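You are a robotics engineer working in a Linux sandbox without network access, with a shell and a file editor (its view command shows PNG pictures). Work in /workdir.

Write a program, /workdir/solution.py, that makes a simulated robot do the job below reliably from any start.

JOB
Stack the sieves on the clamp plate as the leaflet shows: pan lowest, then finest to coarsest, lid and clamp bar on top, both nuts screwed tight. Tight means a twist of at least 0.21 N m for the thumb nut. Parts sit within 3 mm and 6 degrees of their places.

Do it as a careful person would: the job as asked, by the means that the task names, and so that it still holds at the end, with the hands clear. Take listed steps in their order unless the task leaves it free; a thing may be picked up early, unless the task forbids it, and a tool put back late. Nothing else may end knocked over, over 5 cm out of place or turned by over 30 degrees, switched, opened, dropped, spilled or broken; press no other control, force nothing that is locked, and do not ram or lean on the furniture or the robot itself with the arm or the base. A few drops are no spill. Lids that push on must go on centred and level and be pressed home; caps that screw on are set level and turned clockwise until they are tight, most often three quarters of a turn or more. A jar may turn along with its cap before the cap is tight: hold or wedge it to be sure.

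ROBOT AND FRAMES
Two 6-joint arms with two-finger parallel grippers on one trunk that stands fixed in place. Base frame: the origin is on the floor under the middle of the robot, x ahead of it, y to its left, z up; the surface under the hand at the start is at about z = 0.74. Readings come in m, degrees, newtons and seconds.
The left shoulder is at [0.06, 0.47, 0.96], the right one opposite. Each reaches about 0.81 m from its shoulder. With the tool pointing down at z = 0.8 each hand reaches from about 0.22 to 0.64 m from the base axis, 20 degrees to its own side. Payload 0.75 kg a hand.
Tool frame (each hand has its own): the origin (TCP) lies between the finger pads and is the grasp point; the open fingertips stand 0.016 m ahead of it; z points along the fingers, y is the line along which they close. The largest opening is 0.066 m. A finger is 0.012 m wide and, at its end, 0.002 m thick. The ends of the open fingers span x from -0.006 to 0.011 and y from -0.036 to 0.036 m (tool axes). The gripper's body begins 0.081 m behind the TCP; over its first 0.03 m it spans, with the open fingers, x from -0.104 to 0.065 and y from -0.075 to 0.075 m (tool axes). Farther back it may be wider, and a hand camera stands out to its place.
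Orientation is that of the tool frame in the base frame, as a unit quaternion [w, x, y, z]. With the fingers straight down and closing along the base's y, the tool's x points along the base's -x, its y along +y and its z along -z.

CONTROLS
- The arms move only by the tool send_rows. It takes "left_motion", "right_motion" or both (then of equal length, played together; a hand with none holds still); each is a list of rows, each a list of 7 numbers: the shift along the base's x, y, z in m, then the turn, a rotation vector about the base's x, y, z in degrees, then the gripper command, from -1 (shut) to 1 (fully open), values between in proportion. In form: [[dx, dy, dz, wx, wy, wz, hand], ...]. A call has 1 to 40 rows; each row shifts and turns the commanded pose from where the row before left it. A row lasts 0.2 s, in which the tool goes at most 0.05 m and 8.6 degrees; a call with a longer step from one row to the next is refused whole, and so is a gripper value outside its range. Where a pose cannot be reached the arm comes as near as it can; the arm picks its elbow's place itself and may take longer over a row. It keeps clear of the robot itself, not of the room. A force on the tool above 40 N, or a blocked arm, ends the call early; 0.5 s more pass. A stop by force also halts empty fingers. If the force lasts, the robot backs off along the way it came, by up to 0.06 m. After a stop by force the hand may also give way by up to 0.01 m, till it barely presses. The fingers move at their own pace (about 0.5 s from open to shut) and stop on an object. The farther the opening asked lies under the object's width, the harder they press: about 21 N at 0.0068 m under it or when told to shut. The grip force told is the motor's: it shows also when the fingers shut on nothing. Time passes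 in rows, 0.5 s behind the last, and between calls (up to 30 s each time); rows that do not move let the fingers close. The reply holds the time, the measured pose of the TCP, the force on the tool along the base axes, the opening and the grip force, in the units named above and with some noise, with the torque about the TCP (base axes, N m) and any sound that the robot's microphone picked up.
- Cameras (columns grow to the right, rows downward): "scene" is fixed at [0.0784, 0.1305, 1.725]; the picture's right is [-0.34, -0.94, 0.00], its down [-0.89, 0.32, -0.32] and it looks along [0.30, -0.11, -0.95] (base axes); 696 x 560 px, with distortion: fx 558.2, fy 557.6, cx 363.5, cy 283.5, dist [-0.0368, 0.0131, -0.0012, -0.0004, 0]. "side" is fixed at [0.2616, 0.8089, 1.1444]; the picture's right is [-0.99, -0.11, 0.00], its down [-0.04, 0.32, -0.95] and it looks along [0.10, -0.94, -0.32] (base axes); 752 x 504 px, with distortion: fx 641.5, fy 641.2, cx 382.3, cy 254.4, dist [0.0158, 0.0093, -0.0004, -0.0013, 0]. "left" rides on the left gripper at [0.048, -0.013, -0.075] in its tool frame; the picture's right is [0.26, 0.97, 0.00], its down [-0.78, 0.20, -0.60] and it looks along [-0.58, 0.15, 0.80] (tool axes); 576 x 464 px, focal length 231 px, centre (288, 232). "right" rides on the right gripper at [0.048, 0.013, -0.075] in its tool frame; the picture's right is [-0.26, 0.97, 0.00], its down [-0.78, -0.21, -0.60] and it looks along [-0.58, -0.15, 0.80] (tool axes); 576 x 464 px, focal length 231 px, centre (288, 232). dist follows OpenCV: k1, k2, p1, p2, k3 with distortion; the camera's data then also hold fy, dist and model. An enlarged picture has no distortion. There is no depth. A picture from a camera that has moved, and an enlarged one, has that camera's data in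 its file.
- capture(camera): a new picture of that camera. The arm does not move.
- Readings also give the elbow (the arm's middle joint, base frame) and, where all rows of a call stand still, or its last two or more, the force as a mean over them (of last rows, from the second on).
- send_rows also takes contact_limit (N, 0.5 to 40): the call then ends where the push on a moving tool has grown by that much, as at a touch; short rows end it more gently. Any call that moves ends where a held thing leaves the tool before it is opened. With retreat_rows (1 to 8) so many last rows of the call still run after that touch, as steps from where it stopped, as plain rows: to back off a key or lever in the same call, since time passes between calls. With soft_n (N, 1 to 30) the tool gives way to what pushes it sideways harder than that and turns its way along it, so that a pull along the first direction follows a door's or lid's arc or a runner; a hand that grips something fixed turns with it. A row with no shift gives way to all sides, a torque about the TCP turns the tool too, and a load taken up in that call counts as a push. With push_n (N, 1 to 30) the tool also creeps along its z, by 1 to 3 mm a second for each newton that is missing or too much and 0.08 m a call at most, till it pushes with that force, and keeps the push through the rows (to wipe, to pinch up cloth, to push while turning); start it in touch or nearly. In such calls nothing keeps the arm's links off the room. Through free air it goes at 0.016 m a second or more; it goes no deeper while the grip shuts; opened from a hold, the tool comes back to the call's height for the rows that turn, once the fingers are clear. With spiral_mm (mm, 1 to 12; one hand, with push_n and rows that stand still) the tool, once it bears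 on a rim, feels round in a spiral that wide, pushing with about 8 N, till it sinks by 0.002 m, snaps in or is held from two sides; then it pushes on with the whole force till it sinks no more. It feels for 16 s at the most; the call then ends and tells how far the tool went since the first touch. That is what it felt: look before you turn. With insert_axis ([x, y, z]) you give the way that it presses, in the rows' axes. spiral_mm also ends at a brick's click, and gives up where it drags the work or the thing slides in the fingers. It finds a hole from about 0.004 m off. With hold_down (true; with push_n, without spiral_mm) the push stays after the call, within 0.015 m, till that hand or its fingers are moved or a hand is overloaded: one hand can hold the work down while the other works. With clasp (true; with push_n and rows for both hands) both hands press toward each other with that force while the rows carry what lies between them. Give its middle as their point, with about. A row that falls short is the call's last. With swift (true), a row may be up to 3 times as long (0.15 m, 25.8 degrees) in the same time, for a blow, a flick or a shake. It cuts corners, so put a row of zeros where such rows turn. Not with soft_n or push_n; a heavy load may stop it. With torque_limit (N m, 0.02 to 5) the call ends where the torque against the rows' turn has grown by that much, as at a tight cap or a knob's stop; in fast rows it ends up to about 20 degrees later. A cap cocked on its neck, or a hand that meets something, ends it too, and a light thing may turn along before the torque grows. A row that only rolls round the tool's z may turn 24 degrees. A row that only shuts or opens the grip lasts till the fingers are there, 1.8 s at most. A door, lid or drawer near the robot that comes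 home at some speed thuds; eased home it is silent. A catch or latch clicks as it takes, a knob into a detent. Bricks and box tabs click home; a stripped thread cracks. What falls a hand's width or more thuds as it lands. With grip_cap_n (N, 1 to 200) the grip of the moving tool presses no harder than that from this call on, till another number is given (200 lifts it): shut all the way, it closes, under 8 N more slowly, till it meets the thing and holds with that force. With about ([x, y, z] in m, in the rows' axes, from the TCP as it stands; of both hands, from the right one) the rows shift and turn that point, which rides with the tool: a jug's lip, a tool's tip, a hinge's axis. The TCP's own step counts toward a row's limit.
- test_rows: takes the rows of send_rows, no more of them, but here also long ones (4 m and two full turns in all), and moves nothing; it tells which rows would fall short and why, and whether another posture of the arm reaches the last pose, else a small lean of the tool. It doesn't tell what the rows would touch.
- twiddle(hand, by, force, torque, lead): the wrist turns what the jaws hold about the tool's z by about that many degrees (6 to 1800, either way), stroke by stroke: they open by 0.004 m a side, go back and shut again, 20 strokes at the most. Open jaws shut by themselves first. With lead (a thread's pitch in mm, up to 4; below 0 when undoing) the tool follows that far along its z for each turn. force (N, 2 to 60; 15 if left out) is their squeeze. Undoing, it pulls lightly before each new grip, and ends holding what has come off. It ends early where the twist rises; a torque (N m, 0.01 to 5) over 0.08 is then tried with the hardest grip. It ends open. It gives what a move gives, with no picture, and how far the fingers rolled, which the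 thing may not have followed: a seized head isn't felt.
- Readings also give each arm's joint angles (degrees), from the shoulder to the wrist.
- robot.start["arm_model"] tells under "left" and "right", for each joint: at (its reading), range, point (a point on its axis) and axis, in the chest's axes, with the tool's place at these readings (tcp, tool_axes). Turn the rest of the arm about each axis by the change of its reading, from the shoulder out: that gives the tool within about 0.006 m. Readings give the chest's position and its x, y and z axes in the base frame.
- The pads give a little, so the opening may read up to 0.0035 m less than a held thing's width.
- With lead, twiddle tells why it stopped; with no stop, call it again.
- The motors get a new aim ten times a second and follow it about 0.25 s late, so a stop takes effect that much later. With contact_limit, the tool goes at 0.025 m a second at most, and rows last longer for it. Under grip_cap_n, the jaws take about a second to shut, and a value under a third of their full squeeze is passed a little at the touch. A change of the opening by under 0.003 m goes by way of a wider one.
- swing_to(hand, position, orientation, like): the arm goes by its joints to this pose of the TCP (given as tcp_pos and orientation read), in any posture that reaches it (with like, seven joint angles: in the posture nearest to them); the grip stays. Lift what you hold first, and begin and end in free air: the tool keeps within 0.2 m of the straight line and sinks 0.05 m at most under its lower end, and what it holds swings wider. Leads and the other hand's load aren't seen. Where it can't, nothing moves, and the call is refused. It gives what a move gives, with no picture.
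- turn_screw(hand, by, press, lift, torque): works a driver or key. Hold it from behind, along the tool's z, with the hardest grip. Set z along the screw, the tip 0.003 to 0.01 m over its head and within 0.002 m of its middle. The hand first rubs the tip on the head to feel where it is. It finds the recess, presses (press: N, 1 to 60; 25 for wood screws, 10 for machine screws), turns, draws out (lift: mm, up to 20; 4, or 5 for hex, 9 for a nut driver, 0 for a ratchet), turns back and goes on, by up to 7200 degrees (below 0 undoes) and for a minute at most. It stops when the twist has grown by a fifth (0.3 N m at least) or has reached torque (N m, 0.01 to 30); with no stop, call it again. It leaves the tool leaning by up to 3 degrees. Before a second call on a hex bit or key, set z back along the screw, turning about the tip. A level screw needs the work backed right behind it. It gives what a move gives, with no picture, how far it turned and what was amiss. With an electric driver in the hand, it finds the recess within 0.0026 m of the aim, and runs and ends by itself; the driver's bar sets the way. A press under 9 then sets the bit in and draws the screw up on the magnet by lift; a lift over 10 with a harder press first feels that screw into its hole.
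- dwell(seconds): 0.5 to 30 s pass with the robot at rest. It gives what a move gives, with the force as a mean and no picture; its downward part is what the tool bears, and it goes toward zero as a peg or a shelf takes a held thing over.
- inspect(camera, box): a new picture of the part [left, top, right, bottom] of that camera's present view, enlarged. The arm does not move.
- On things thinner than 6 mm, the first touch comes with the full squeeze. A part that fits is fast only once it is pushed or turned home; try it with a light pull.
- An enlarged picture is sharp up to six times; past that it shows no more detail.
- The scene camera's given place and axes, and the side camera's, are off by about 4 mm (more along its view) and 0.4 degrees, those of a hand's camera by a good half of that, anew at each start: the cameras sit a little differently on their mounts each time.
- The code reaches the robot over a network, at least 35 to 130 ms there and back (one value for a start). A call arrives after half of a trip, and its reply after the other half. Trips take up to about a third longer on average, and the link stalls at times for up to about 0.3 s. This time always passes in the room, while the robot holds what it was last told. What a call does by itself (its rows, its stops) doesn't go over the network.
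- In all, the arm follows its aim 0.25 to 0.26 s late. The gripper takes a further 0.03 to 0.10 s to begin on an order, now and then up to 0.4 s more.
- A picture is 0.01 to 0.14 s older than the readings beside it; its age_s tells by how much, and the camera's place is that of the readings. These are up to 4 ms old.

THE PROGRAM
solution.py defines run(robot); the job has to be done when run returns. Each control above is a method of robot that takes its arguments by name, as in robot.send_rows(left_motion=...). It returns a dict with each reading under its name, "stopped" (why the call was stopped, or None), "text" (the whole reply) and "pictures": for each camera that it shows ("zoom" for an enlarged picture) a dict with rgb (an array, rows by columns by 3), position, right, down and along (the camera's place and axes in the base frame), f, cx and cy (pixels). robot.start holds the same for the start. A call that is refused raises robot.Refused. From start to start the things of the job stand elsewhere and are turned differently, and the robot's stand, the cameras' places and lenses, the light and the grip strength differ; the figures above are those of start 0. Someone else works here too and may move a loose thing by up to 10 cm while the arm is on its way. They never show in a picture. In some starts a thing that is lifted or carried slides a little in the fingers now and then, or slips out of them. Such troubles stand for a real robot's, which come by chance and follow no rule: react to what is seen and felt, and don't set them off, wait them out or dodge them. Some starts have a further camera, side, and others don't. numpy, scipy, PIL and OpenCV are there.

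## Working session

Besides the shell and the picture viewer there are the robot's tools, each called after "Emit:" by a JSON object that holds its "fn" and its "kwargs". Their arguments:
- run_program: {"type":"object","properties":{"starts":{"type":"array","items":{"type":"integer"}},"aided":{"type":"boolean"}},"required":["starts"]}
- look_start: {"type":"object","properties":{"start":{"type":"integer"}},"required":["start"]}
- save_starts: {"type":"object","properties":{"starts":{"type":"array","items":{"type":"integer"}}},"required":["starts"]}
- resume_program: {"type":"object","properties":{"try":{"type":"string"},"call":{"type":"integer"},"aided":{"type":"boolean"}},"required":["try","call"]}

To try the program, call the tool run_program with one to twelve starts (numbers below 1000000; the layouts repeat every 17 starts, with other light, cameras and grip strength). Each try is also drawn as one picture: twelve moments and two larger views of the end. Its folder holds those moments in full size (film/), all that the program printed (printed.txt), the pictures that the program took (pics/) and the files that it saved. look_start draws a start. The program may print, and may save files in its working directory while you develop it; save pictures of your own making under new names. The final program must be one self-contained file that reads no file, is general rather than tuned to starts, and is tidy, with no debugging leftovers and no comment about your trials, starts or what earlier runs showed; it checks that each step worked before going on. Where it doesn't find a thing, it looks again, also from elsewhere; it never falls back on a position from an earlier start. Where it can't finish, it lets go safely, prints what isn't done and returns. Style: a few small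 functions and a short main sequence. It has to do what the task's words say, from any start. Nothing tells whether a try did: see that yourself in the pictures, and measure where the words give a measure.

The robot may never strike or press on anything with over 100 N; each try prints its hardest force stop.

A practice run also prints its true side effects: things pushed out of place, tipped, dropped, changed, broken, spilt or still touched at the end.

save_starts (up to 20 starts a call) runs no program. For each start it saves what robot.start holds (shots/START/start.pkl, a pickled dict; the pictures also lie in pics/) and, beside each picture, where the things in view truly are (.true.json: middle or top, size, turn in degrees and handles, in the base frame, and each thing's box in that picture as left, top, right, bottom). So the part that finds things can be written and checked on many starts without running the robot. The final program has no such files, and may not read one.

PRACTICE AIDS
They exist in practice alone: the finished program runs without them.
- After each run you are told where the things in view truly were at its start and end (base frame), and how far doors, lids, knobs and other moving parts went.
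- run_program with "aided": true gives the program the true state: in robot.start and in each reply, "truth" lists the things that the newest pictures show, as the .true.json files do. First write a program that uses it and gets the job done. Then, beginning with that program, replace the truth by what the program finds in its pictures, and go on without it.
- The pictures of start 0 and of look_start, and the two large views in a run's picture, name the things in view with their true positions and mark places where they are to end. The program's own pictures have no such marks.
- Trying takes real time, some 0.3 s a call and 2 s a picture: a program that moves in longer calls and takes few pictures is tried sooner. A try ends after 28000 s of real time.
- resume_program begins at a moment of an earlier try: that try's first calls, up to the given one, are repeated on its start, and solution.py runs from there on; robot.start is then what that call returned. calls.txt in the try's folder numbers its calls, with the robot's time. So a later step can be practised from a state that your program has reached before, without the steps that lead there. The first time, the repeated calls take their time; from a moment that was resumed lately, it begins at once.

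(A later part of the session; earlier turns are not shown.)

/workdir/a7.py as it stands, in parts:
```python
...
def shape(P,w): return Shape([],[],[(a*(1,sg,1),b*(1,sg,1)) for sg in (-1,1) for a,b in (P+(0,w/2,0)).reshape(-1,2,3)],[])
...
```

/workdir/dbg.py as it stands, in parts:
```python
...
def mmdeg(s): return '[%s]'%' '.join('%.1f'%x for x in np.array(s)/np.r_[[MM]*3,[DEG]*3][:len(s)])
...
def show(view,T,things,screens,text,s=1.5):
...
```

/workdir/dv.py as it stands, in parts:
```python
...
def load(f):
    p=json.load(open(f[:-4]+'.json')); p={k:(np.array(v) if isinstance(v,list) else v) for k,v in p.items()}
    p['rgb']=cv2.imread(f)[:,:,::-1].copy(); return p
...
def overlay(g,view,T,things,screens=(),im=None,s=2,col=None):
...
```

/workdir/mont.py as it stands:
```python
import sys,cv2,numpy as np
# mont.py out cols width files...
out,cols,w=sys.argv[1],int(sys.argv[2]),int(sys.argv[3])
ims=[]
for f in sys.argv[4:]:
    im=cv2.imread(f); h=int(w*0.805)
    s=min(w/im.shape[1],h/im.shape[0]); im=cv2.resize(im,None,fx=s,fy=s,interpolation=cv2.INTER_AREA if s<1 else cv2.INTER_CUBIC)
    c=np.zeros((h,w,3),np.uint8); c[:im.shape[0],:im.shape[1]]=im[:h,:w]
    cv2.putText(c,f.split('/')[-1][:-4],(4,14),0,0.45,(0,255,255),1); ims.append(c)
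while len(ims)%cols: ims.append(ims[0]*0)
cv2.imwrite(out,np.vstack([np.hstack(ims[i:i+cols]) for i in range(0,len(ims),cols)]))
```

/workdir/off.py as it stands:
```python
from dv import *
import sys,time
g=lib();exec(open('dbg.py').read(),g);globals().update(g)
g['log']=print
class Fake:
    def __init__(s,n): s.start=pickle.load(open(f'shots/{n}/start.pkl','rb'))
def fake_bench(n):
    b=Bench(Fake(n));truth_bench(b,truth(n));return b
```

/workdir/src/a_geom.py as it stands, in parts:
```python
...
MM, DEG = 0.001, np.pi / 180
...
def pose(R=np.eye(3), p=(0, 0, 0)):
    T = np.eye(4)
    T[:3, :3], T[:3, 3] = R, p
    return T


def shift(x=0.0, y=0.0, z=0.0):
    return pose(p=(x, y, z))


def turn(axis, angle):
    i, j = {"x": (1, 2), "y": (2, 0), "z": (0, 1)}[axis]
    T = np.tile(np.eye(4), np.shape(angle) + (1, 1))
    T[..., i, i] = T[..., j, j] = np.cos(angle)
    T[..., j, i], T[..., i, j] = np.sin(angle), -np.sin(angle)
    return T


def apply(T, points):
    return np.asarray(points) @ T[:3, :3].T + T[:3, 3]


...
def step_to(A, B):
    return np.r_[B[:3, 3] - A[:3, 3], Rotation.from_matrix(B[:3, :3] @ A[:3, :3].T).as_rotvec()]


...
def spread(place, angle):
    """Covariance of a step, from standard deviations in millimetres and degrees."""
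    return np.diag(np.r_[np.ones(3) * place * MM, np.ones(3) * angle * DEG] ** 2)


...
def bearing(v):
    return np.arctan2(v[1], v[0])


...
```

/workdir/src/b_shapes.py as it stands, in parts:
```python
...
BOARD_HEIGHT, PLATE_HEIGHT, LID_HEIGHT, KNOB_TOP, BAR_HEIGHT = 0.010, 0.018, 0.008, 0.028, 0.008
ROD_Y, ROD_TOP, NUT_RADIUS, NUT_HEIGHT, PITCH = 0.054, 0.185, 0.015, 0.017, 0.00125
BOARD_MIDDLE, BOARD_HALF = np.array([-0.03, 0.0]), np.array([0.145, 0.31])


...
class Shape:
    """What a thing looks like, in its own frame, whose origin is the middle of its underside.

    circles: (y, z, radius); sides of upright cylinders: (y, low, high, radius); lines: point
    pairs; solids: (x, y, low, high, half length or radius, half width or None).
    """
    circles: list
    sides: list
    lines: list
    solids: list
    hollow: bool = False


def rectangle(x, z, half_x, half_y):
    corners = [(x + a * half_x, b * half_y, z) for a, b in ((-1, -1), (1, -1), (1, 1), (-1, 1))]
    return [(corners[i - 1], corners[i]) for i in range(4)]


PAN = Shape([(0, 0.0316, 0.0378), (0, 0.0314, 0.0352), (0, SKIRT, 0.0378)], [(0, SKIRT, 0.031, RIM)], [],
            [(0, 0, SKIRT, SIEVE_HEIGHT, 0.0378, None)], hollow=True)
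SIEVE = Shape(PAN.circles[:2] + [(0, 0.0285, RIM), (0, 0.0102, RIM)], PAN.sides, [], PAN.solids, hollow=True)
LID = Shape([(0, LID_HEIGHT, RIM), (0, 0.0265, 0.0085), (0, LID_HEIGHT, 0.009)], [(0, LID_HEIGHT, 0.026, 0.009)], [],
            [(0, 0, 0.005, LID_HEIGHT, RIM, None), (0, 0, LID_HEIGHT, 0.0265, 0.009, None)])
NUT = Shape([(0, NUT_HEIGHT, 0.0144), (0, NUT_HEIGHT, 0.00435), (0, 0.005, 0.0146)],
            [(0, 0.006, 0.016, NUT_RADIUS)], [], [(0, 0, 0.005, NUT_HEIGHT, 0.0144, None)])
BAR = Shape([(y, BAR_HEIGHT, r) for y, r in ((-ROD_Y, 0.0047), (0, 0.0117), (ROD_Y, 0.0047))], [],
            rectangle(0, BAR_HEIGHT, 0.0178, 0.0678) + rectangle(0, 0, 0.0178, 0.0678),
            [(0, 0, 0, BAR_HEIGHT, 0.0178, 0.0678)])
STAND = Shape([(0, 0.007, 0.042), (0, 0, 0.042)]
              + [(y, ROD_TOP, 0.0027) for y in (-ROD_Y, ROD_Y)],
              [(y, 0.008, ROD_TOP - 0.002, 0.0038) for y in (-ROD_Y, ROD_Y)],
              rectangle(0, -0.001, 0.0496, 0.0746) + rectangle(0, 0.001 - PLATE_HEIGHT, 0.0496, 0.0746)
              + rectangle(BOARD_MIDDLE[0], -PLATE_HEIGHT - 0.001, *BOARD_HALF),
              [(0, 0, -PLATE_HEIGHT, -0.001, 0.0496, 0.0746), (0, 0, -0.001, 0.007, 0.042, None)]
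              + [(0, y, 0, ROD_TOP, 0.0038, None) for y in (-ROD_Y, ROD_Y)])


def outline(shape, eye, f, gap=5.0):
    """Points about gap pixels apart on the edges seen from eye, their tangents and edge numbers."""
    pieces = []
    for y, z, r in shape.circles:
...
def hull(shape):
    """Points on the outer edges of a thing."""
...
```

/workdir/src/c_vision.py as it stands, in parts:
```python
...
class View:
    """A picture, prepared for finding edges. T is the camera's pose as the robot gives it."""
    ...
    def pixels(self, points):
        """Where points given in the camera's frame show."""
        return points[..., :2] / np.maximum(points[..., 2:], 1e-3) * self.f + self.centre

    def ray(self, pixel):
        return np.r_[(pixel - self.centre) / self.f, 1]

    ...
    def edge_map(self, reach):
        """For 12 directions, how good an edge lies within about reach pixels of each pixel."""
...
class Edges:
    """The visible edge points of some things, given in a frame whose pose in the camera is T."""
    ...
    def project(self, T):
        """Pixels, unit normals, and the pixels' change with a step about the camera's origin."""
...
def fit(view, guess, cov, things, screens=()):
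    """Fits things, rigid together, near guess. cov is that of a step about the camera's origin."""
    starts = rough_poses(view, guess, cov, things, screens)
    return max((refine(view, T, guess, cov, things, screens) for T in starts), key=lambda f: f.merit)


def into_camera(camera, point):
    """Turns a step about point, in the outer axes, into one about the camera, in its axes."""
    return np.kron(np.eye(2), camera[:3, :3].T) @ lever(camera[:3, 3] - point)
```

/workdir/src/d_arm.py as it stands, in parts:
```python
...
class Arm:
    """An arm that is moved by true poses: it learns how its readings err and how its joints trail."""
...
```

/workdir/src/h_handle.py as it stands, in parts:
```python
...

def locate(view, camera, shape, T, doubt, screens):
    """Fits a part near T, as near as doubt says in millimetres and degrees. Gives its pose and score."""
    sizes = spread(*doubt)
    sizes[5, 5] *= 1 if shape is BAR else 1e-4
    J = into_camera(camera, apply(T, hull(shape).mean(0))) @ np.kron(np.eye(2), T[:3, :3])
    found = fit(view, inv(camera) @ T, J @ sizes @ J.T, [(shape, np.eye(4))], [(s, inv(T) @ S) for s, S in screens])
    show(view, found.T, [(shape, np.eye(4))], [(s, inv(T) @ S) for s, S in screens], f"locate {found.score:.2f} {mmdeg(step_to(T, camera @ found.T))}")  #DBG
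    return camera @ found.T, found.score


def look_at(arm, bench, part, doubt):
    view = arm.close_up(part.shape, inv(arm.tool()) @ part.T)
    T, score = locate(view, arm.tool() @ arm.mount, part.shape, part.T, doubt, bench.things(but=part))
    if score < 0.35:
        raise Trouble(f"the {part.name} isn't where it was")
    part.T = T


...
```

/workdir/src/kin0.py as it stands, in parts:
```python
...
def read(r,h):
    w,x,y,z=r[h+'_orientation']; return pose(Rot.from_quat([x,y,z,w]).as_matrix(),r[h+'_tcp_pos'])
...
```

View /workdir/v/m.jpg

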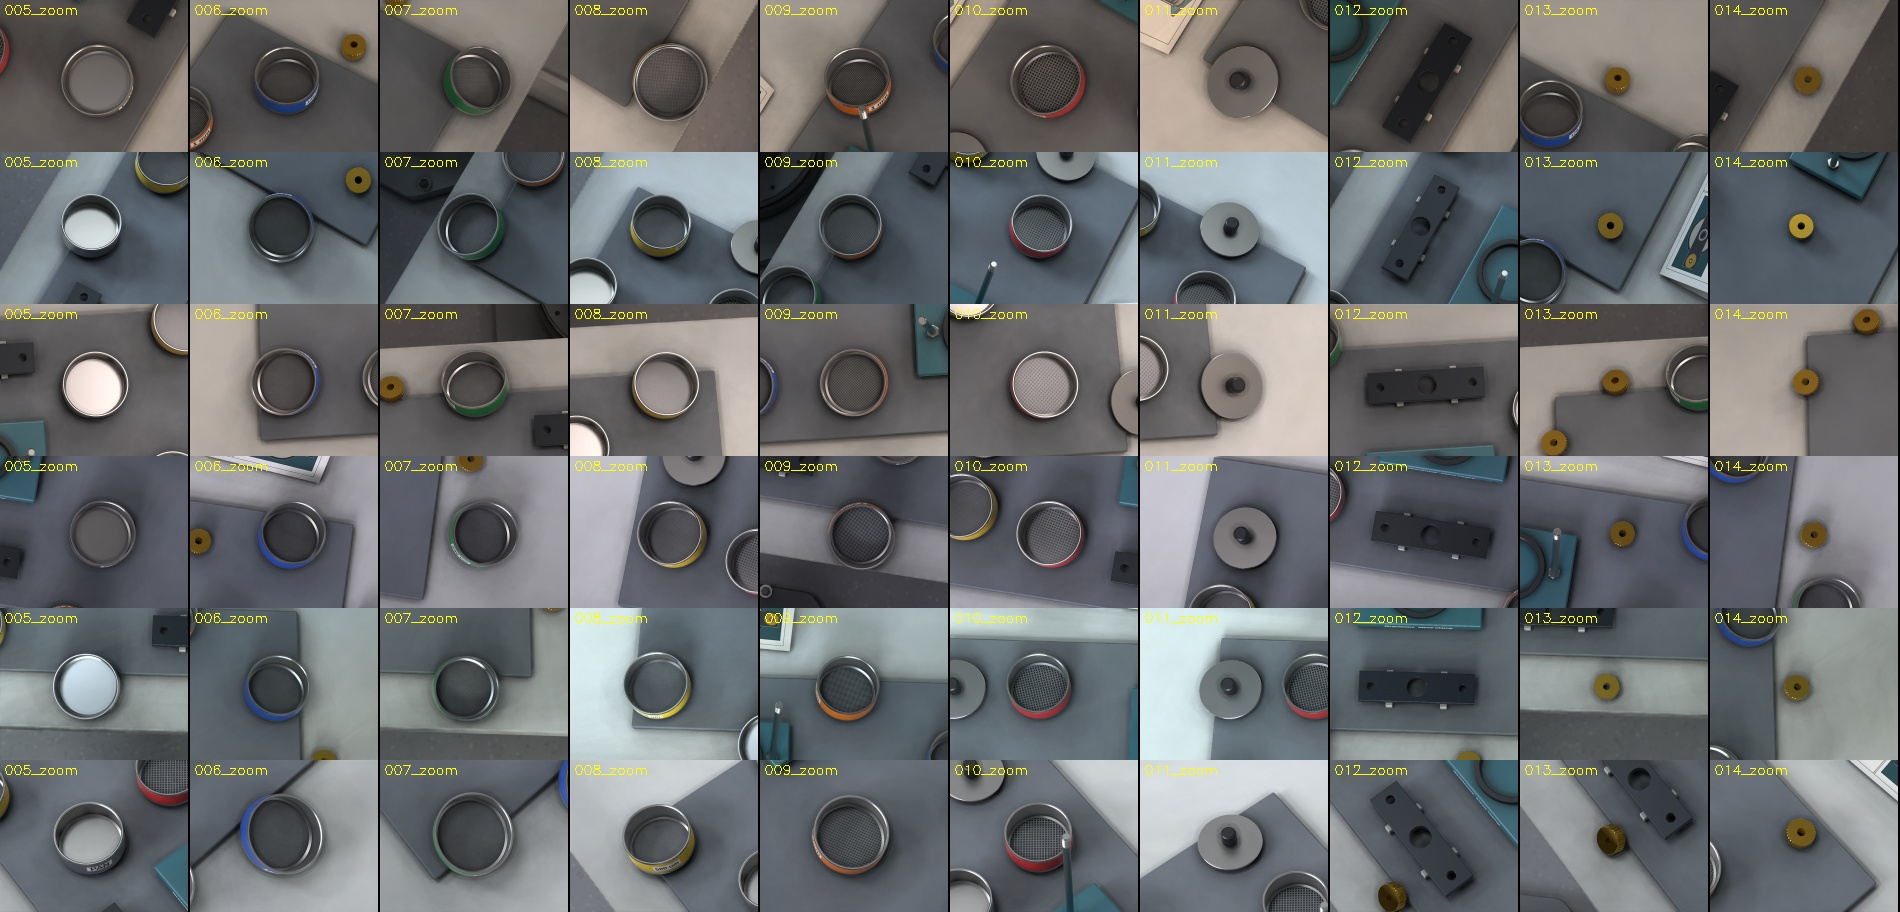

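```bash
cd /workdir && cp -r src src_v1 && python3 - <<'E'
import re
p='src/b_shapes.py';s=open(p).read()
s=s.replace('''BOARD_MIDDLE, BOARD_HALF = np.array([-0.03, 0.0]), np.array([0.145, 0.31])
''','''TABLE_TOP, BOARD_HALF = 0.74, np.array([0.145, 0.31])
''')
s=s.replace('''rectangle(0, 0.001 - PLATE_HEIGHT, 0.0496, 0.0746)
              + rectangle(BOARD_MIDDLE[0], -PLATE_HEIGHT - 0.001, *BOARD_HALF),''','''rectangle(0, 0.001 - PLATE_HEIGHT, 0.0496, 0.0746),''')
s=s.replace('''              + [(0, y, 0, ROD_TOP, 0.0038, None) for y in (-ROD_Y, ROD_Y)])
''','''              + [(0, y, 0, ROD_TOP, 0.0038, None) for y in (-ROD_Y, ROD_Y)])
BOARD = Shape([], [], rectangle(0, -0.001, *BOARD_HALF),
              [(0, 0, -0.1, -0.001, *BOARD_HALF), (0.3, 0, -0.1, -BOARD_HEIGHT, 0.7, 1.0)])
LEAFLET = Shape([], [], [], [(x + 0.1, 0, -0.1, z, 0.1, 0.33) for x, z in ((0.165, 0.05), (0.2, 0.12), (0.24, 0.26))])
TRUNK = Shape([], [], [], [(0, 0, -0.5, -0.125, 0.19, 0.7)])
''')
s=s.replace('''    """What a thing looks like, in its own frame, whose origin is the middle of its underside.
''','''    """A thing's looks and bulk. Its origin is the middle of its underside; of plate and board, of their top.
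''')
open(p,'w').write(s)
E
cat > src/e_bench.py <<'E'
# ---------------------------------------------------------------- the bench

STACK = ["pan", "finest sieve", "fine sieve", "medium sieve", "coarse sieve", "coarsest sieve", "lid", "bar"]


@dataclass(eq=False)
class Part:
    name: str
    shape: Shape
    T: np.ndarray
    done: bool = False


class Bench:
    """What is known of the room: the board, the stand (the plate with its rods) and the parts."""

    def __init__(self, robot):
        self.robot, self.arms = robot, [Arm(robot, "left"), Arm(robot, "right")]
        self.trunk, self.board, self.stand, self.parts = pose(p=robot.start["chest position"]), None, None, []

    def things(self, but=None):
        return [(STAND, self.stand)] + [(p.shape, p.T) for p in self.parts if p is not but]

    def obstacles(self, but=None):
        return [(TRUNK, self.trunk), (BOARD, self.board), (LEAFLET, self.board)] + self.things(but)
E
cat > src/f_survey.py <<'E'
# ---------------------------------------------------------------- finding things with the scene camera

def overhead(view):
    """What the camera would show of the table if it looked straight down, at 2 mm a pixel."""
    x, y, z = view.T[:3, 3]
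    f, cx, cy = np.array([z - TABLE_TOP, 0.7 - y, 0.8 - x]) / 0.002
    axes = np.array([[0, -1, 0], [-1, 0, 0], [0, 0, -1]])
    u, v = np.meshgrid(np.arange(700) + 0.5 - cx, np.arange(330) + 0.5 - cy)
    source = view.pixels(np.dstack([u, v, f + 0 * u]) @ axes @ view.T[:3, :3]).astype(np.float32)
    rgb = cv2.remap(view.rgb, source, None, cv2.INTER_CUBIC, borderMode=cv2.BORDER_REPLICATE)
    return View(dict(zip(("right", "down", "along"), axes), rgb=rgb, position=(x, y, z), f=f, cx=cx, cy=cy))


def sweep(plan, shape, z, yaws=(0,), weight=1):
    """Level poses at height z, the best first, at which the overhead picture has the edges of a shape's top."""
    top, eye = shape.solids[0][3], plan.T[:3, 3]
    scores = []
    for yaw in yaws:
        T = inv(plan.T) @ shift(*eye[:2], z) @ turn("z", yaw)
        edges = Edges(plan, T, [(shape, np.eye(4))], margin=-np.inf, gap=3.0)
        px, normal, _ = (a[np.abs(edges.points[:, 2] - top) < 1.5 * MM] for a in edges.project(T))
        bins = np.round(np.arctan2(normal[:, 1], normal[:, 0]) * 12 / np.pi).astype(int) % 12
        offsets = np.round(plan.centre - px).astype(int)
        scores.append(sum(np.roll(plan.edge_map(2)[i], by, (1, 0)) for i, by in zip(bins, offsets)) / len(bins))
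    best = np.max(scores, 0) * weight
    while best.max() > 0.12:
        v, u = np.unravel_index(best.argmax(), best.shape)
        spot = apply(plan.T, plan.ray((u, v)) * (eye[2] - z - top))
        SCORE[0] = best.max()  #DBG
        yield shift(*spot[:2], z) @ turn("z", yaws[np.argmax([score[v, u] for score in scores])])
        cv2.circle(best, (int(u), int(v)), int(shape.solids[0][4] / 0.0013), 0, -1)
SCORE = [0]  #DBG
E
cat > s1.py <<'E'
from off import *
import itertools
for d in sorted(glob.glob('runs/027_*')):
    tr,out,st=pickle.load(open(d+'/survey.pkl','rb'))
    v=View(load(d+'/pics/004_scene.png'));t0=time.time();p=overhead(v)
    cv2.imwrite('v/plan%s.jpg'%d.split('start')[1],p.rgb[:,:,::-1])
    print(d)
    for nm,sh,z,yaws,n in(('board',BOARD,.75,np.arange(-20,21,1)*DEG,2),('stand',STAND,.768,np.arange(-88,90,4)*DEG,3),('round',PAN,.748,(0,),13),('bar',BAR,.757,np.arange(-90,90,5)*DEG,3),('nut',NUT,.745,(0,),5)):
        o=[]
        for T in itertools.islice(sweep(p,sh,z,yaws),n):
            t=min(tr,key=lambda t:norm(T[:2,3]-t['centre'][:2]));e=norm(T[:2,3]-t['centre'][:2])/MM
            o.append('%.2f %s'%(SCORE[0],t['name'].replace('sieve','').replace('clamp','').strip()+' %.0f'%e if e<25 else '(%.2f,%.2f)'%tuple(T[:2,3])))
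        print('  ',nm,'|'.join(o),'%.1fs'%(time.time()-t0))
E
python3 s1.py
```

```text
runs/027_start10
   board 0.66 (0.46,-0.05)|0.43 (0.76,-0.22) 2.5s
   stand 0.70 (0.49,-0.04)|0.56 (0.70,-0.16)|0.54 (0.21,-0.02) 3.3s
   round 0.97 pan 6|0.96 coarsest 7|0.96 medium 9|0.92 finest 4|0.89 coarse 6|0.84 fine 3|0.74 lid 11|0.69 (0.49,-0.05)|0.56 (0.72,-0.15)|0.54 (0.69,-0.08)|0.52 (0.75,-0.06)|0.46 (0.76,0.09)|0.46 (0.79,-0.14) 3.3s
   bar 0.64 bar 5|0.63 (0.67,-0.14)|0.58 (0.68,-0.11) 3.8s
   nut 0.80 thumb nut 3|0.80 thumb nut 3|0.67 (0.66,-0.16)|0.64 lid 8|0.62 (0.67,-0.13) 3.8s
runs/027_start11
   board 0.64 (0.46,-0.04)|0.42 (0.75,-0.09) 1.2s
   stand 0.68 (0.49,-0.04)|0.57 (0.68,-0.11)|0.56 (0.68,-0.00) 2.0s
   round 0.95 medium 5|0.92 pan 5|0.89 coarse 9|0.88 coarsest 6|0.88 finest 7|0.85 fine 6|0.74 (0.48,-0.04)|0.68 lid 8|0.66 (0.68,-0.14)|0.57 (0.67,-0.04)|0.47 (0.74,-0.12)|0.46 (0.67,0.20)|0.45 (0.67,0.13) 2.1s
   bar 0.66 bar 7|0.54 (0.66,-0.10)|0.51 (0.67,-0.08) 2.6s
   nut 0.85 thumb nut 6|0.80 thumb nut 7|0.66 lid 7|0.64 (0.68,-0.12)|0.59 (0.68,-0.16) 2.6s
runs/027_start12
   board 0.62 (0.50,-0.14)|0.51 (0.69,-0.52) 1.5s
   stand 0.66 (0.53,-0.14)|0.56 (0.73,-0.14)|0.45 fine 10 2.8s
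   round 0.94 medium 7|0.93 pan 8|0.89 coarse 13|0.88 coarsest 7|0.85 finest 12|0.80 lid 11|0.79 fine 14|0.75 (0.52,-0.14)|0.65 (0.71,-0.17)|0.53 (0.71,-0.08)|0.47 (0.45,-0.67)|0.46 (0.32,-0.58)|0.44 (0.73,-0.00) 2.8s
   bar 0.68 bar 10|0.52 (0.42,0.62)|0.50 (0.71,-0.13) 3.4s
   nut 0.79 thumb nut 11|0.74 thumb nut 15|0.64 (0.72,-0.16)|0.64 lid 8|0.59 (0.72,-0.12) 3.4s
runs/027_start13
   board 0.60 (0.50,-0.10)|0.54 (0.43,0.28) 1.6s
   stand 0.69 (0.53,-0.10)|0.50 (0.74,-0.23)|0.45 coarse 12 2.7s
   round 0.94 medium 8|0.93 pan 9|0.93 coarsest 9|0.88 coarse 4|0.88 finest 7|0.84 fine 5|0.75 (0.52,-0.10)|0.69 lid 23|0.64 (0.72,-0.23)|0.55 (0.73,-0.17)|0.49 (0.32,-0.60)|0.48 (0.44,-0.66)|0.46 (0.72,-0.09) 2.7s
   bar 0.62 bar 6|0.53 (0.73,-0.25)|0.52 (0.72,-0.23) 3.4s
   nut 0.81 thumb nut 6|0.81 thumb nut 6|0.66 lid 8|0.61 (0.73,-0.25)|0.60 (0.73,-0.21) 3.4s
runs/027_start14
   board 0.76 (0.51,-0.01)|0.46 (0.15,-0.15) 1.2s
   stand 0.72 (0.54,-0.00)|0.54 medium 8|0.49 lid 6 2.1s
   round 0.96 coarsest 9|0.94 medium 11|0.90 fine 7|0.90 coarse 8|0.86 finest 9|0.82 lid 18|0.81 pan 9|0.72 (0.53,-0.00)|0.64 (0.72,-0.20)|0.52 (0.73,-0.13)|0.42 (0.74,-0.06)|0.38 (0.75,0.12)|0.36 (0.75,0.04) 2.1s
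   bar 0.62 bar 8|0.53 (0.72,-0.19)|0.51 (0.73,-0.22) 2.6s
   nut 0.79 thumb nut 10|0.78 thumb nut 8|0.65 (0.73,-0.21)|0.63 lid 7|0.59 (0.73,-0.25) 2.6s
runs/027_start15
   board 0.64 (0.46,0.00)|0.41 (0.76,0.08) 1.2s
   stand 0.67 (0.49,0.01)|0.57 (0.68,-0.16)|0.49 (0.67,-0.06) 2.3s
   round 0.93 coarsest 3|0.91 fine 2|0.89 medium 1|0.88 pan 3|0.85 coarse 3|0.84 finest 1|0.76 (0.48,0.00)|0.70 lid 12|0.63 (0.67,-0.19)|0.52 (0.73,-0.16)|0.49 (0.68,-0.09)|0.46 (0.73,0.06)|0.43 (0.66,-0.02) 2.3s
   bar 0.66 bar 4|0.51 (0.68,-0.18)|0.50 (0.65,-0.15) 2.9s
   nut 0.91 thumb nut 3|0.74 thumb nut 3|0.63 lid 6|0.62 (0.68,-0.14)|0.62 (0.68,-0.17) 2.9s
runs/027_start4
   board 0.67 (0.50,0.01)|0.48 (0.14,0.02) 1.4s
   stand 0.68 (0.53,0.01)|0.51 (0.72,0.09)|0.50 (0.72,0.26) 2.6s
   round 0.88 coarse 8|0.88 finest 6|0.88 coarsest 8|0.87 medium 9|0.85 pan 10|0.84 fine 10|0.75 lid 14|0.73 (0.52,0.01)|0.59 (0.72,-0.01)|0.56 (0.72,0.05)|0.47 (0.70,0.30)|0.45 (0.71,0.23)|0.43 (0.71,0.15) 2.6s
   bar 0.67 bar 8|0.52 (0.71,0.01)|0.51 (0.72,-0.01) 3.2s
   nut 0.79 thumb nut 10|0.75 thumb nut 9|0.66 lid 7|0.63 (0.73,-0.03)|0.60 (0.73,0.00) 3.2s
runs/027_start5
   board 0.54 (0.46,-0.05)|0.53 (0.39,0.33) 1.4s
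   stand 0.74 (0.49,-0.05)|0.64 (0.67,-0.29)|0.56 (0.68,-0.18) 2.5s
   round 0.93 fine 11|0.93 coarse 12|0.91 medium 8|0.91 pan 9|0.91 coarsest 9|0.89 finest 11|0.81 (0.48,-0.06)|0.73 lid 18|0.67 (0.67,-0.29)|0.52 (0.73,-0.31)|0.52 (0.66,-0.22)|0.52 (0.36,0.64)|0.49 (0.67,0.03) 2.6s
   bar 0.68 bar 9|0.53 (0.64,-0.28)|0.51 (0.67,-0.31) 3.2s
   nut 0.85 thumb nut 9|0.80 thumb nut 14|0.68 lid 10|0.66 (0.67,-0.34)|0.66 (0.77,-0.31) 3.2s
runs/027_start6
   board 0.59 (0.51,-0.04)|0.49 (0.15,-0.04) 1.4s
   stand 0.67 (0.54,-0.04)|0.46 (0.44,-0.04)|0.44 (0.74,-0.16) 2.6s
   round 0.89 medium 3|0.88 fine 4|0.88 coarse 3|0.86 coarsest 3|0.84 finest 2|0.80 pan 3|0.71 lid 4|0.69 (0.53,-0.04)|0.59 (0.74,-0.13)|0.56 (0.73,-0.06)|0.47 (0.74,0.19)|0.43 (0.74,0.12)|0.41 (0.74,0.02) 2.6s
   bar 0.71 bar 2|0.52 (0.72,-0.10)|0.49 (0.74,-0.15) 3.2s
   nut 0.79 thumb nut 5|0.75 thumb nut 4|0.64 (0.74,-0.15)|0.61 (0.74,-0.11)|0.60 lid 3 3.2s
runs/027_start7
   board 0.53 (0.51,-0.01)|0.47 (0.69,-0.39) 1.3s
   stand 0.65 (0.54,-0.00)|0.49 (0.73,-0.12)|0.43 pan 14 2.2s
   round 0.91 coarse 13|0.91 medium 10|0.90 fine 11|0.89 finest 11|0.89 pan 11|0.88 coarsest 12|0.71 (0.53,-0.00)|0.69 lid 15|0.65 (0.72,-0.12)|0.56 (0.73,-0.05)|0.49 (0.33,0.61)|0.46 (0.75,0.20)|0.45 (0.46,0.67) 2.3s
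   bar 0.65 bar 12|0.50 (0.71,-0.11)|0.50 (0.32,0.63) 2.7s
   nut 0.86 thumb nut 14|0.78 thumb nut 8|0.69 lid 10|0.63 (0.73,-0.13)|0.60 (0.73,-0.17) 2.7s
runs/027_start8
   board 0.69 (0.50,0.00)|0.45 (0.15,0.03) 1.2s
   stand 0.75 (0.53,0.00)|0.56 (0.73,-0.19)|0.48 (0.72,-0.08) 2.1s
   round 0.95 coarsest 4|0.94 medium 5|0.93 pan 4|0.92 coarse 4|0.87 fine 6|0.86 finest 7|0.78 lid 12|0.77 (0.53,-0.00)|0.65 (0.26,-0.59)|0.57 (0.72,-0.19)|0.51 (0.75,-0.10)|0.47 (0.71,0.12)|0.44 (0.73,0.02) 2.2s
   bar 0.73 bar 6|0.64 (0.70,-0.18)|0.58 (0.70,-0.21) 2.7s
   nut 0.92 thumb nut 5|0.86 thumb nut 5|0.63 (0.70,-0.21)|0.62 lid 4|0.61 (0.18,-0.59) 2.7s
runs/027_start9
   board 0.64 (0.45,-0.04)|0.48 (0.38,0.33) 1.2s
   stand 0.72 (0.48,-0.04)|0.57 (0.72,-0.30)|0.48 (0.70,-0.19) 2.2s
   round 0.93 coarse 3|0.91 pan 7|0.90 coarsest 5|0.88 finest 5|0.88 medium 6|0.85 fine 3|0.82 lid 17|0.80 (0.47,-0.05)|0.64 (0.71,-0.32)|0.51 (0.71,-0.23)|0.46 (0.77,-0.33)|0.46 (0.66,0.01)|0.43 (0.70,-0.16) 2.2s
   bar 0.62 bar 5|0.52 (0.72,-0.31)|0.51 (0.69,-0.29) 2.7s
   nut 0.82 thumb nut 3|0.65 lid 7|0.64 thumb nut 8|0.63 (0.72,-0.31)|0.61 (0.71,-0.28) 2.7s/workdir/src/b_shapes.py:60: RuntimeWarning: divide by zero encountered in scalar divide
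  a = bearing(toward) + side * np.arccos(min(r / norm(toward), 1))
```

```bash
cd /workdir && python3 - <<'E'
p='src/h_handle.py';s=open(p).read()
i=s.index('def locate(');j=s.index('def look_at(')
s=s[:i]+s[j:];open(p,'w').write(s)
p='src/c_vision.py';s=open(p).read()
s+='''

def locate(view, camera, shape, T, doubt, screens=()):
    """Fits a thing near T, as near as doubt says in millimetres and degrees. Gives its pose and score."""
    sizes = spread(*doubt)
    sizes[5, 5] *= 1 if shape.lines else 1e-4
    J = into_camera(camera, apply(T, hull(shape).mean(0))) @ np.kron(np.eye(2), T[:3, :3])
    found = fit(view, inv(camera) @ T, J @ sizes @ J.T, [(shape, np.eye(4))], [(s, inv(T) @ S) for s, S in screens])
    show(view, found.T, [(shape, np.eye(4))], [(s, inv(T) @ S) for s, S in screens], f"locate {found.score:.2f} {mmdeg(step_to(T, camera @ found.T))}")  #DBG
    return camera @ found.T, found.score
'''
open(p,'w').write(s)
p='src/b_shapes.py';s=open(p).read()
s=s.replace("np.arccos(min(r / norm(toward), 1))","np.arccos(r / max(norm(toward), r))");open(p,'w').write(s)
E
cat > s2.py <<'E'
from off import *
import itertools,os,shutil
shutil.rmtree('v/o',ignore_errors=True);os.mkdir('v/o');os.chdir('v/o');g['log']=lambda*a:0
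for d in sorted(glob.glob('/workdir/runs/027_*')):
    tr,out,st=pickle.load(open(d+'/survey.pkl','rb'))
    v=View(load(d+'/pics/004_scene.png'));t0=time.time();p=overhead(v)
    S=next(sweep(p,STAND,.768,np.arange(-88,90,4)*DEG))
    B=next(T for T in sweep(p,BOARD,.75,np.arange(-10,11,1)*DEG) if norm((T-S)[:2,3])<.2)
    B,sb=locate(v,v.T,BOARD,B,((5,5,8),(.4,.4,1)))
    B0=shift(*B[:2,3],.75)@turn('z',bearing(B[:,0]));eye=B0@inv(B)@v.T
    S=shift(*(eye@inv(v.T)@S)[:2,3],.768)@pose(S[:3,:3])
    S,ss=locate(v,eye,STAND,S,((4,4,.1),(.05,.05,3)))
    bar=[t for t in tr if 'bar' in t['name']][0]['centre'];St=shift(bar[0]+.125,bar[1],.768)
    print(d[-7:],'board %.2f'%sb,mmdeg(step_to(St@shift(-.03,0,-.018),B)),'stand %.2f'%ss,mmdeg(step_to(B0@shift(.03,0,.018),S)))
E
python3 s2.py
```

```text
start10 board 0.68 [6.5 -2.2 5.7 -0.1 0.0 -0.3] stand 0.68 [-2.3 2.2 -0.0 0.0 0.0 0.1]
start11 board 0.66 [-0.5 5.9 0.0 0.1 -0.4 0.0] stand 0.67 [1.1 0.6 -0.0 0.0 0.0 0.1]
start12 board 0.62 [-4.3 8.1 -2.2 -0.0 -0.4 -0.4] stand 0.61 [-0.1 0.6 -0.0 0.0 -0.0 -0.2]
start13 board 0.62 [-7.8 -7.1 6.1 -0.1 -0.1 0.4] stand 0.66 [0.3 3.5 -0.0 0.0 0.0 -0.1]
start14 board 0.77 [0.1 -11.1 3.2 -0.1 0.2 -0.0] stand 0.67 [-3.1 3.0 -0.0 -0.0 0.0 -0.0]
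start15 board 0.64 [0.5 -3.1 5.8 -0.2 -0.3 0.0] stand 0.65 [0.5 2.4 -0.0 0.0 0.0 -0.6]
_start4 board 0.67 [-6.8 3.2 1.0 0.2 -0.1 0.3] stand 0.63 [-0.3 1.6 -0.0 -0.0 0.0 0.3]
_start5 board 0.65 [6.9 -8.8 3.5 -0.1 -0.1 -0.0] stand 0.73 [-2.3 0.1 -0.0 -0.0 0.0 -0.1]
_start6 board 0.65 [4.4 2.1 3.4 -0.2 -0.0 0.0] stand 0.69 [-2.1 -0.5 -0.0 0.0 0.0 -0.0]
_start7 board 0.57 [-2.4 -11.2 12.4 -0.0 -0.4 -0.4] stand 0.59 [0.8 2.1 -0.0 -0.0 -0.0 0.6]
_start8 board 0.64 [-1.9 -5.2 9.3 0.0 0.1 0.3] stand 0.70 [-3.5 2.4 -0.0 0.0 0.0 -0.2]
_start9 board 0.65 [-6.5 -1.8 5.3 -0.2 -0.1 0.5] stand 0.62 [0.7 2.2 -0.0 0.0 0.0 -0.4]
```

```bash
cd /workdir && cat >> s2.py <<'E'
    if d.endswith(('t14','t8')):
        im=overlay(g,v,inv(eye),[(BOARD,B0),(STAND,S)],s=4);c=(v.pixels(apply(inv(eye),B0[:3,3]))*4).astype(int)
        cv2.imwrite('/workdir/v/b%s.jpg'%d[-1],im[max(c[1]-450,0):c[1]+450,max(c[0]-750,0):c[0]+750])
E
python3 s2.py >/dev/null
```

```text
(no output)
```

View /workdir/v/b4.jpg

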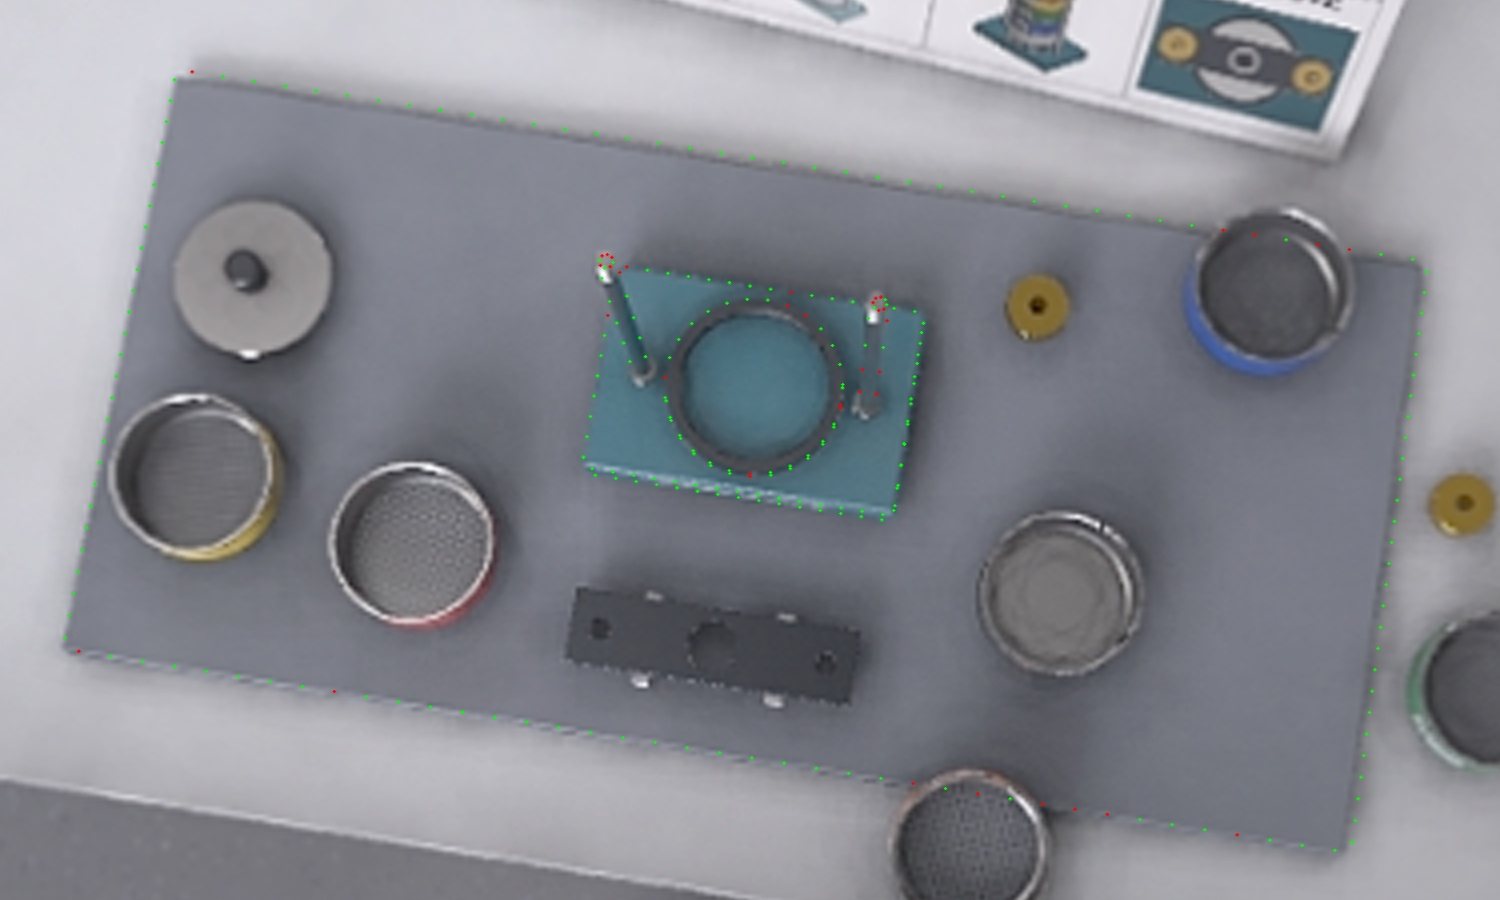

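```bash
cd /workdir && cat > s3.py <<'E'
from off import *
import itertools,os,shutil
shutil.rmtree('v/o',ignore_errors=True);os.mkdir('v/o');os.chdir('v/o');g['log']=lambda*a:0
for d in sorted(glob.glob('/workdir/runs/027_*')):
    tr,out,st=pickle.load(open(d+'/survey.pkl','rb'))
    P=load(d+'/pics/004_scene.png');v=View(P);t0=time.time();p=overhead(v)
    S=next(sweep(p,STAND,.768,np.arange(-88,90,4)*DEG))
    B=next(T for T in sweep(p,BOARD,.75,np.arange(-10,11,1)*DEG) if norm((T-S)[:2,3])<.2)
    B,sb=locate(v,v.T,BOARD,B,((5,5,8),(.4,.4,1)))
    B0=shift(*B[:2,3],.75)@turn('z',bearing(B[:,0]));eye=B0@inv(B)@v.T
    S=shift(*(eye@inv(v.T)@S)[:2,3],.768)@pose(S[:3,:3])
    S,ss=locate(v,eye,STAND,S,((4,4,.1),(.05,.05,3)))
    bar=[t for t in tr if 'bar' in t['name']][0]['centre'];St=shift(bar[0]+.125,bar[1],.768)
    W=St@shift(-.03,0,-.018)@inv(B0);o=[]
    for i,(t,box) in enumerate(out):
        z=View(load(d+'/pics/%03d_zoom.png'%(5+i)));n=t['name']
        sh=STAND if 'plate' in n else BAR if 'bar' in n else NUT if 'nut' in n else LID if 'lid' in n else PAN if 'pan' in n else SIEVE
        if t['tilt']>2: continue
        T=shift(*t['centre'])@shift(z=-t['size'][2]/2) if sh is not STAND else St
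        F,s=locate(z,W@eye,sh,T,((3,3,.1),(.05,.05,2)));o.append('%s %.2f %s'%(n.replace('sieve','').strip(),s,mmdeg(step_to(T,F)[:2])))
    print(d[-7:],'stand',mmdeg(step_to(St,W@S)[:2]),*o)
print({k:x for k,x in P.items() if k!='rgb'});print([t for t in st['truth'] if 'plate' in t['name'] or 'board' in t['name']], [t['name'] for t in tr])
E
python3 s3.py
```

```text
start10 stand [-2.3 2.2] pan 0.63 [-0.9 1.5] finest 0.69 [-2.5 3.6] medium 0.69 [-0.4 0.7] coarse 0.67 [-2.4 2.9] coarsest 0.62 [-1.2 0.9] clamp bar 0.74 [-0.8 2.3] thumb nut 0.63 [-1.5 4.2]
start11 stand [1.1 0.6] pan 0.76 [1.6 -0.0] finest 0.66 [1.5 1.2] fine 0.75 [2.0 0.0] medium 0.72 [1.6 0.1] coarse 0.66 [0.9 1.1] coarsest 0.66 [1.2 0.4] clamp bar 0.72 [1.6 0.2] thumb nut 0.74 [1.9 0.4]
start12 stand [-0.1 0.6] finest 0.63 [0.9 1.7] medium 0.72 [1.1 0.2] coarse 0.65 [0.2 1.4] coarsest 0.66 [0.7 0.4] lid 0.76 [0.4 0.3] clamp bar 0.75 [1.1 0.2] thumb nut 0.61 [1.7 0.1] thumb nut 0.60 [1.5 1.7]
start13 stand [0.3 3.5] pan 0.65 [2.2 2.5] finest 0.63 [-0.5 4.4] medium 0.64 [1.7 1.0] coarsest 0.66 [0.0 1.5] clamp bar 0.69 [1.7 3.1] thumb nut 0.67 [2.3 4.5]
start14 stand [-3.1 3.0] pan 0.69 [-2.2 2.9] finest 0.75 [-1.8 2.3] fine 0.66 [-2.1 2.0] medium 0.68 [-2.3 1.4] coarsest 0.69 [-2.1 2.1] lid 0.71 [-2.5 1.2] clamp bar 0.74 [-1.9 2.6] thumb nut 0.72 [-2.1 2.6] thumb nut 0.67 [-1.9 1.9]
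start15 stand [0.5 2.4] fine 0.62 [0.9 3.4] medium 0.58 [0.9 1.0] coarsest 0.55 [0.5 1.2] lid 0.67 [-0.1 1.2] clamp bar 0.62 [1.3 2.4] thumb nut 0.85 [1.9 2.7] thumb nut 0.56 [1.0 4.8]
_start4 stand [-0.3 1.6] pan 0.63 [0.8 0.8] finest 0.76 [-0.3 0.2] coarse 0.66 [-0.1 0.3] coarsest 0.66 [0.4 0.4] lid 0.67 [0.4 -0.5] clamp bar 0.70 [0.4 1.0] thumb nut 0.70 [-0.4 -0.1] thumb nut 0.58 [0.2 0.8]
_start5 stand [-2.3 0.1] pan 0.73 [-2.5 0.7] finest 0.69 [-2.7 -2.1] fine 0.70 [-2.8 -1.0] medium 0.76 [-2.6 1.3] coarse 0.77 [-1.9 -0.9] coarsest 0.76 [-1.8 0.7] lid 0.74 [-1.4 1.0] clamp bar 0.68 [-2.7 0.3] thumb nut 0.71 [-1.4 -1.7]
_start6 stand [-2.1 -0.5] pan 0.69 [-2.1 -0.8] fine 0.65 [-1.6 -0.6] coarse 0.68 [-1.5 -0.6] coarsest 0.69 [-1.7 -0.7] lid 0.61 [-1.8 -0.6] clamp bar 0.70 [-1.8 -0.5] thumb nut 0.73 [-1.4 -0.5] thumb nut 0.71 [-1.3 -0.3]
_start7 stand [0.8 2.1] finest 0.54 [2.2 2.2] fine 0.64 [2.2 2.1] coarse 0.61 [1.1 2.8] coarsest 0.62 [0.1 0.4] clamp bar 0.69 [2.1 1.4] thumb nut 0.76 [2.5 2.1] thumb nut 0.66 [2.8 1.8]
_start8 stand [-3.4 2.4] pan 0.70 [-1.5 1.9] medium 0.63 [-1.3 1.0] coarse 0.64 [-2.5 3.4] coarsest 0.63 [-2.6 1.4] lid 0.74 [-2.0 0.5] clamp bar 0.69 [-2.1 2.8] thumb nut 0.72 [-4.2 3.3] thumb nut 0.78 [-3.5 3.0]
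_start9 stand [0.8 2.2] pan 0.58 [1.0 1.6] fine 0.67 [1.8 4.1] medium 0.56 [1.4 1.4] coarse 0.64 [0.7 3.2] coarsest 0.57 [0.3 1.3] lid 0.69 [0.4 0.9] clamp bar 0.69 [1.4 1.9] thumb nut 0.62 [0.3 3.7]
{'position': array([ 0.23, -0.35,  1.74]), 'right': array([ 0.79, -0.62,  0.  ]), 'down': array([-0.57, -0.73, -0.39]), 'along': array([ 0.24,  0.31, -0.92]), 'f': 608.3, 'cx': 363.5, 'cy': 283.5, 'fy': 607.5, 'dist': array([-0.04,  0.01, -0.  , -0.  ,  0.  ]), 'model': 'radial', 'age_s': 0.018}
[{'name': 'sieve clamp plate', 'centre': [0.487, -0.045, 0.851], 'size': [0.15, 0.1, 0.203], 'yaw': -90.0, 'tilt': 0, 'foot_top_z': [0.75, 0.953]}, {'name': 'sieve kit board', 'centre': [0.457, -0.045, 0.749], 'size': [0.62, 0.29, 0.019], 'yaw': -90.0, 'tilt': 0, 'foot_top_z': [0.74, 0.759]}] ['sieve pan', 'finest sieve', 'fine sieve', 'medium sieve', 'coarse sieve', 'coarsest sieve', 'sieve lid', 'clamp bar', 'thumb nut', 'thumb nut']
```

```bash
cd /workdir && sed -i 's/^BOARD = Shape(\[\], \[\], rectangle(0, -0.001, \*BOARD_HALF),/BOARD = Shape([], [], rectangle(0, -0.001, *BOARD_HALF) + rectangle(0, 0.001 - BOARD_HEIGHT, *BOARD_HALF),/' src/b_shapes.py && python3 s2.py; python3 - <<'E'
from dv import *
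for d in sorted(glob.glob('/workdir/runs/027_*')): print(d[-7:],load(d+'/pics/004_scene.png')['position'])
E
python3 mont.py v/m.jpg 3 640 runs/027_start14/pics/006_zoom.png runs/027_start14/pics/011_zoom.png runs/027_start10/pics/006_zoom.png
```

```text
start10 board 0.69 [6.5 -2.2 5.7 -0.1 0.0 -0.3] stand 0.68 [-2.2 2.3 -0.0 0.0 0.0 0.1]
start11 board 0.63 [-0.4 5.9 -0.1 0.1 -0.4 0.1] stand 0.67 [0.6 0.6 -0.0 0.0 -0.0 0.1]
start12 board 0.60 [-4.4 8.0 -2.0 -0.0 -0.4 -0.4] stand 0.61 [-0.3 0.6 -0.0 0.0 -0.0 -0.1]
start13 board 0.60 [-7.4 -7.1 5.6 -0.1 -0.0 0.4] stand 0.67 [-0.1 3.4 -0.0 0.0 0.0 -0.1]
start14 board 0.74 [0.5 -11.1 2.9 -0.1 0.2 -0.1] stand 0.67 [-3.4 3.0 -0.0 -0.0 0.0 0.1]
start15 board 0.65 [1.0 -3.1 5.5 -0.1 -0.2 0.1] stand 0.66 [0.0 2.5 -0.0 0.0 0.0 -0.6]
_start4 board 0.63 [-7.0 3.2 1.0 0.2 -0.1 0.3] stand 0.63 [-0.1 1.7 -0.0 -0.0 0.0 0.4]
_start5 board 0.67 [0.7 -13.4 14.2 -0.3 -0.5 -0.1] stand 0.67 [0.8 2.3 -0.0 0.0 0.0 -0.6]
_start6 board 0.61 [4.6 2.2 3.1 -0.3 0.0 -0.0] stand 0.69 [-2.3 -0.7 -0.0 0.0 0.0 -0.0]
_start7 board 0.60 [-2.1 -11.2 12.0 -0.1 -0.4 -0.4] stand 0.60 [0.6 2.1 -0.0 -0.0 -0.0 0.6]
_start8 board 0.69 [-6.7 2.0 -6.8 0.2 -0.1 0.0] stand 0.75 [0.9 0.1 0.0 -0.0 0.0 0.0]
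_start9 board 0.60 [-6.5 -2.0 5.6 -0.2 -0.1 0.5] stand 0.61 [0.7 2.3 -0.0 0.0 0.0 -0.4]
start10 [ 0.5823 -0.0149  2.1582]
start11 [0.1433 0.0656 1.7865]
start12 [ 0.0751 -0.1486  2.1388]
start13 [ 0.1186 -0.2138  2.1406]
start14 [ 0.3129 -0.0611  1.7792]
start15 [ 0.1509 -0.2501  1.7703]
_start4 [0.2607 0.2392 1.7521]
_start5 [ 0.1452 -0.2563  1.727 ]
_start6 [0.2906 0.2729 1.777 ]
_start7 [0.0835 0.1427 2.1301]
_start8 [ 0.5813 -0.3742  2.1295]
_start9 [ 0.2273 -0.3546  1.741 ]
```

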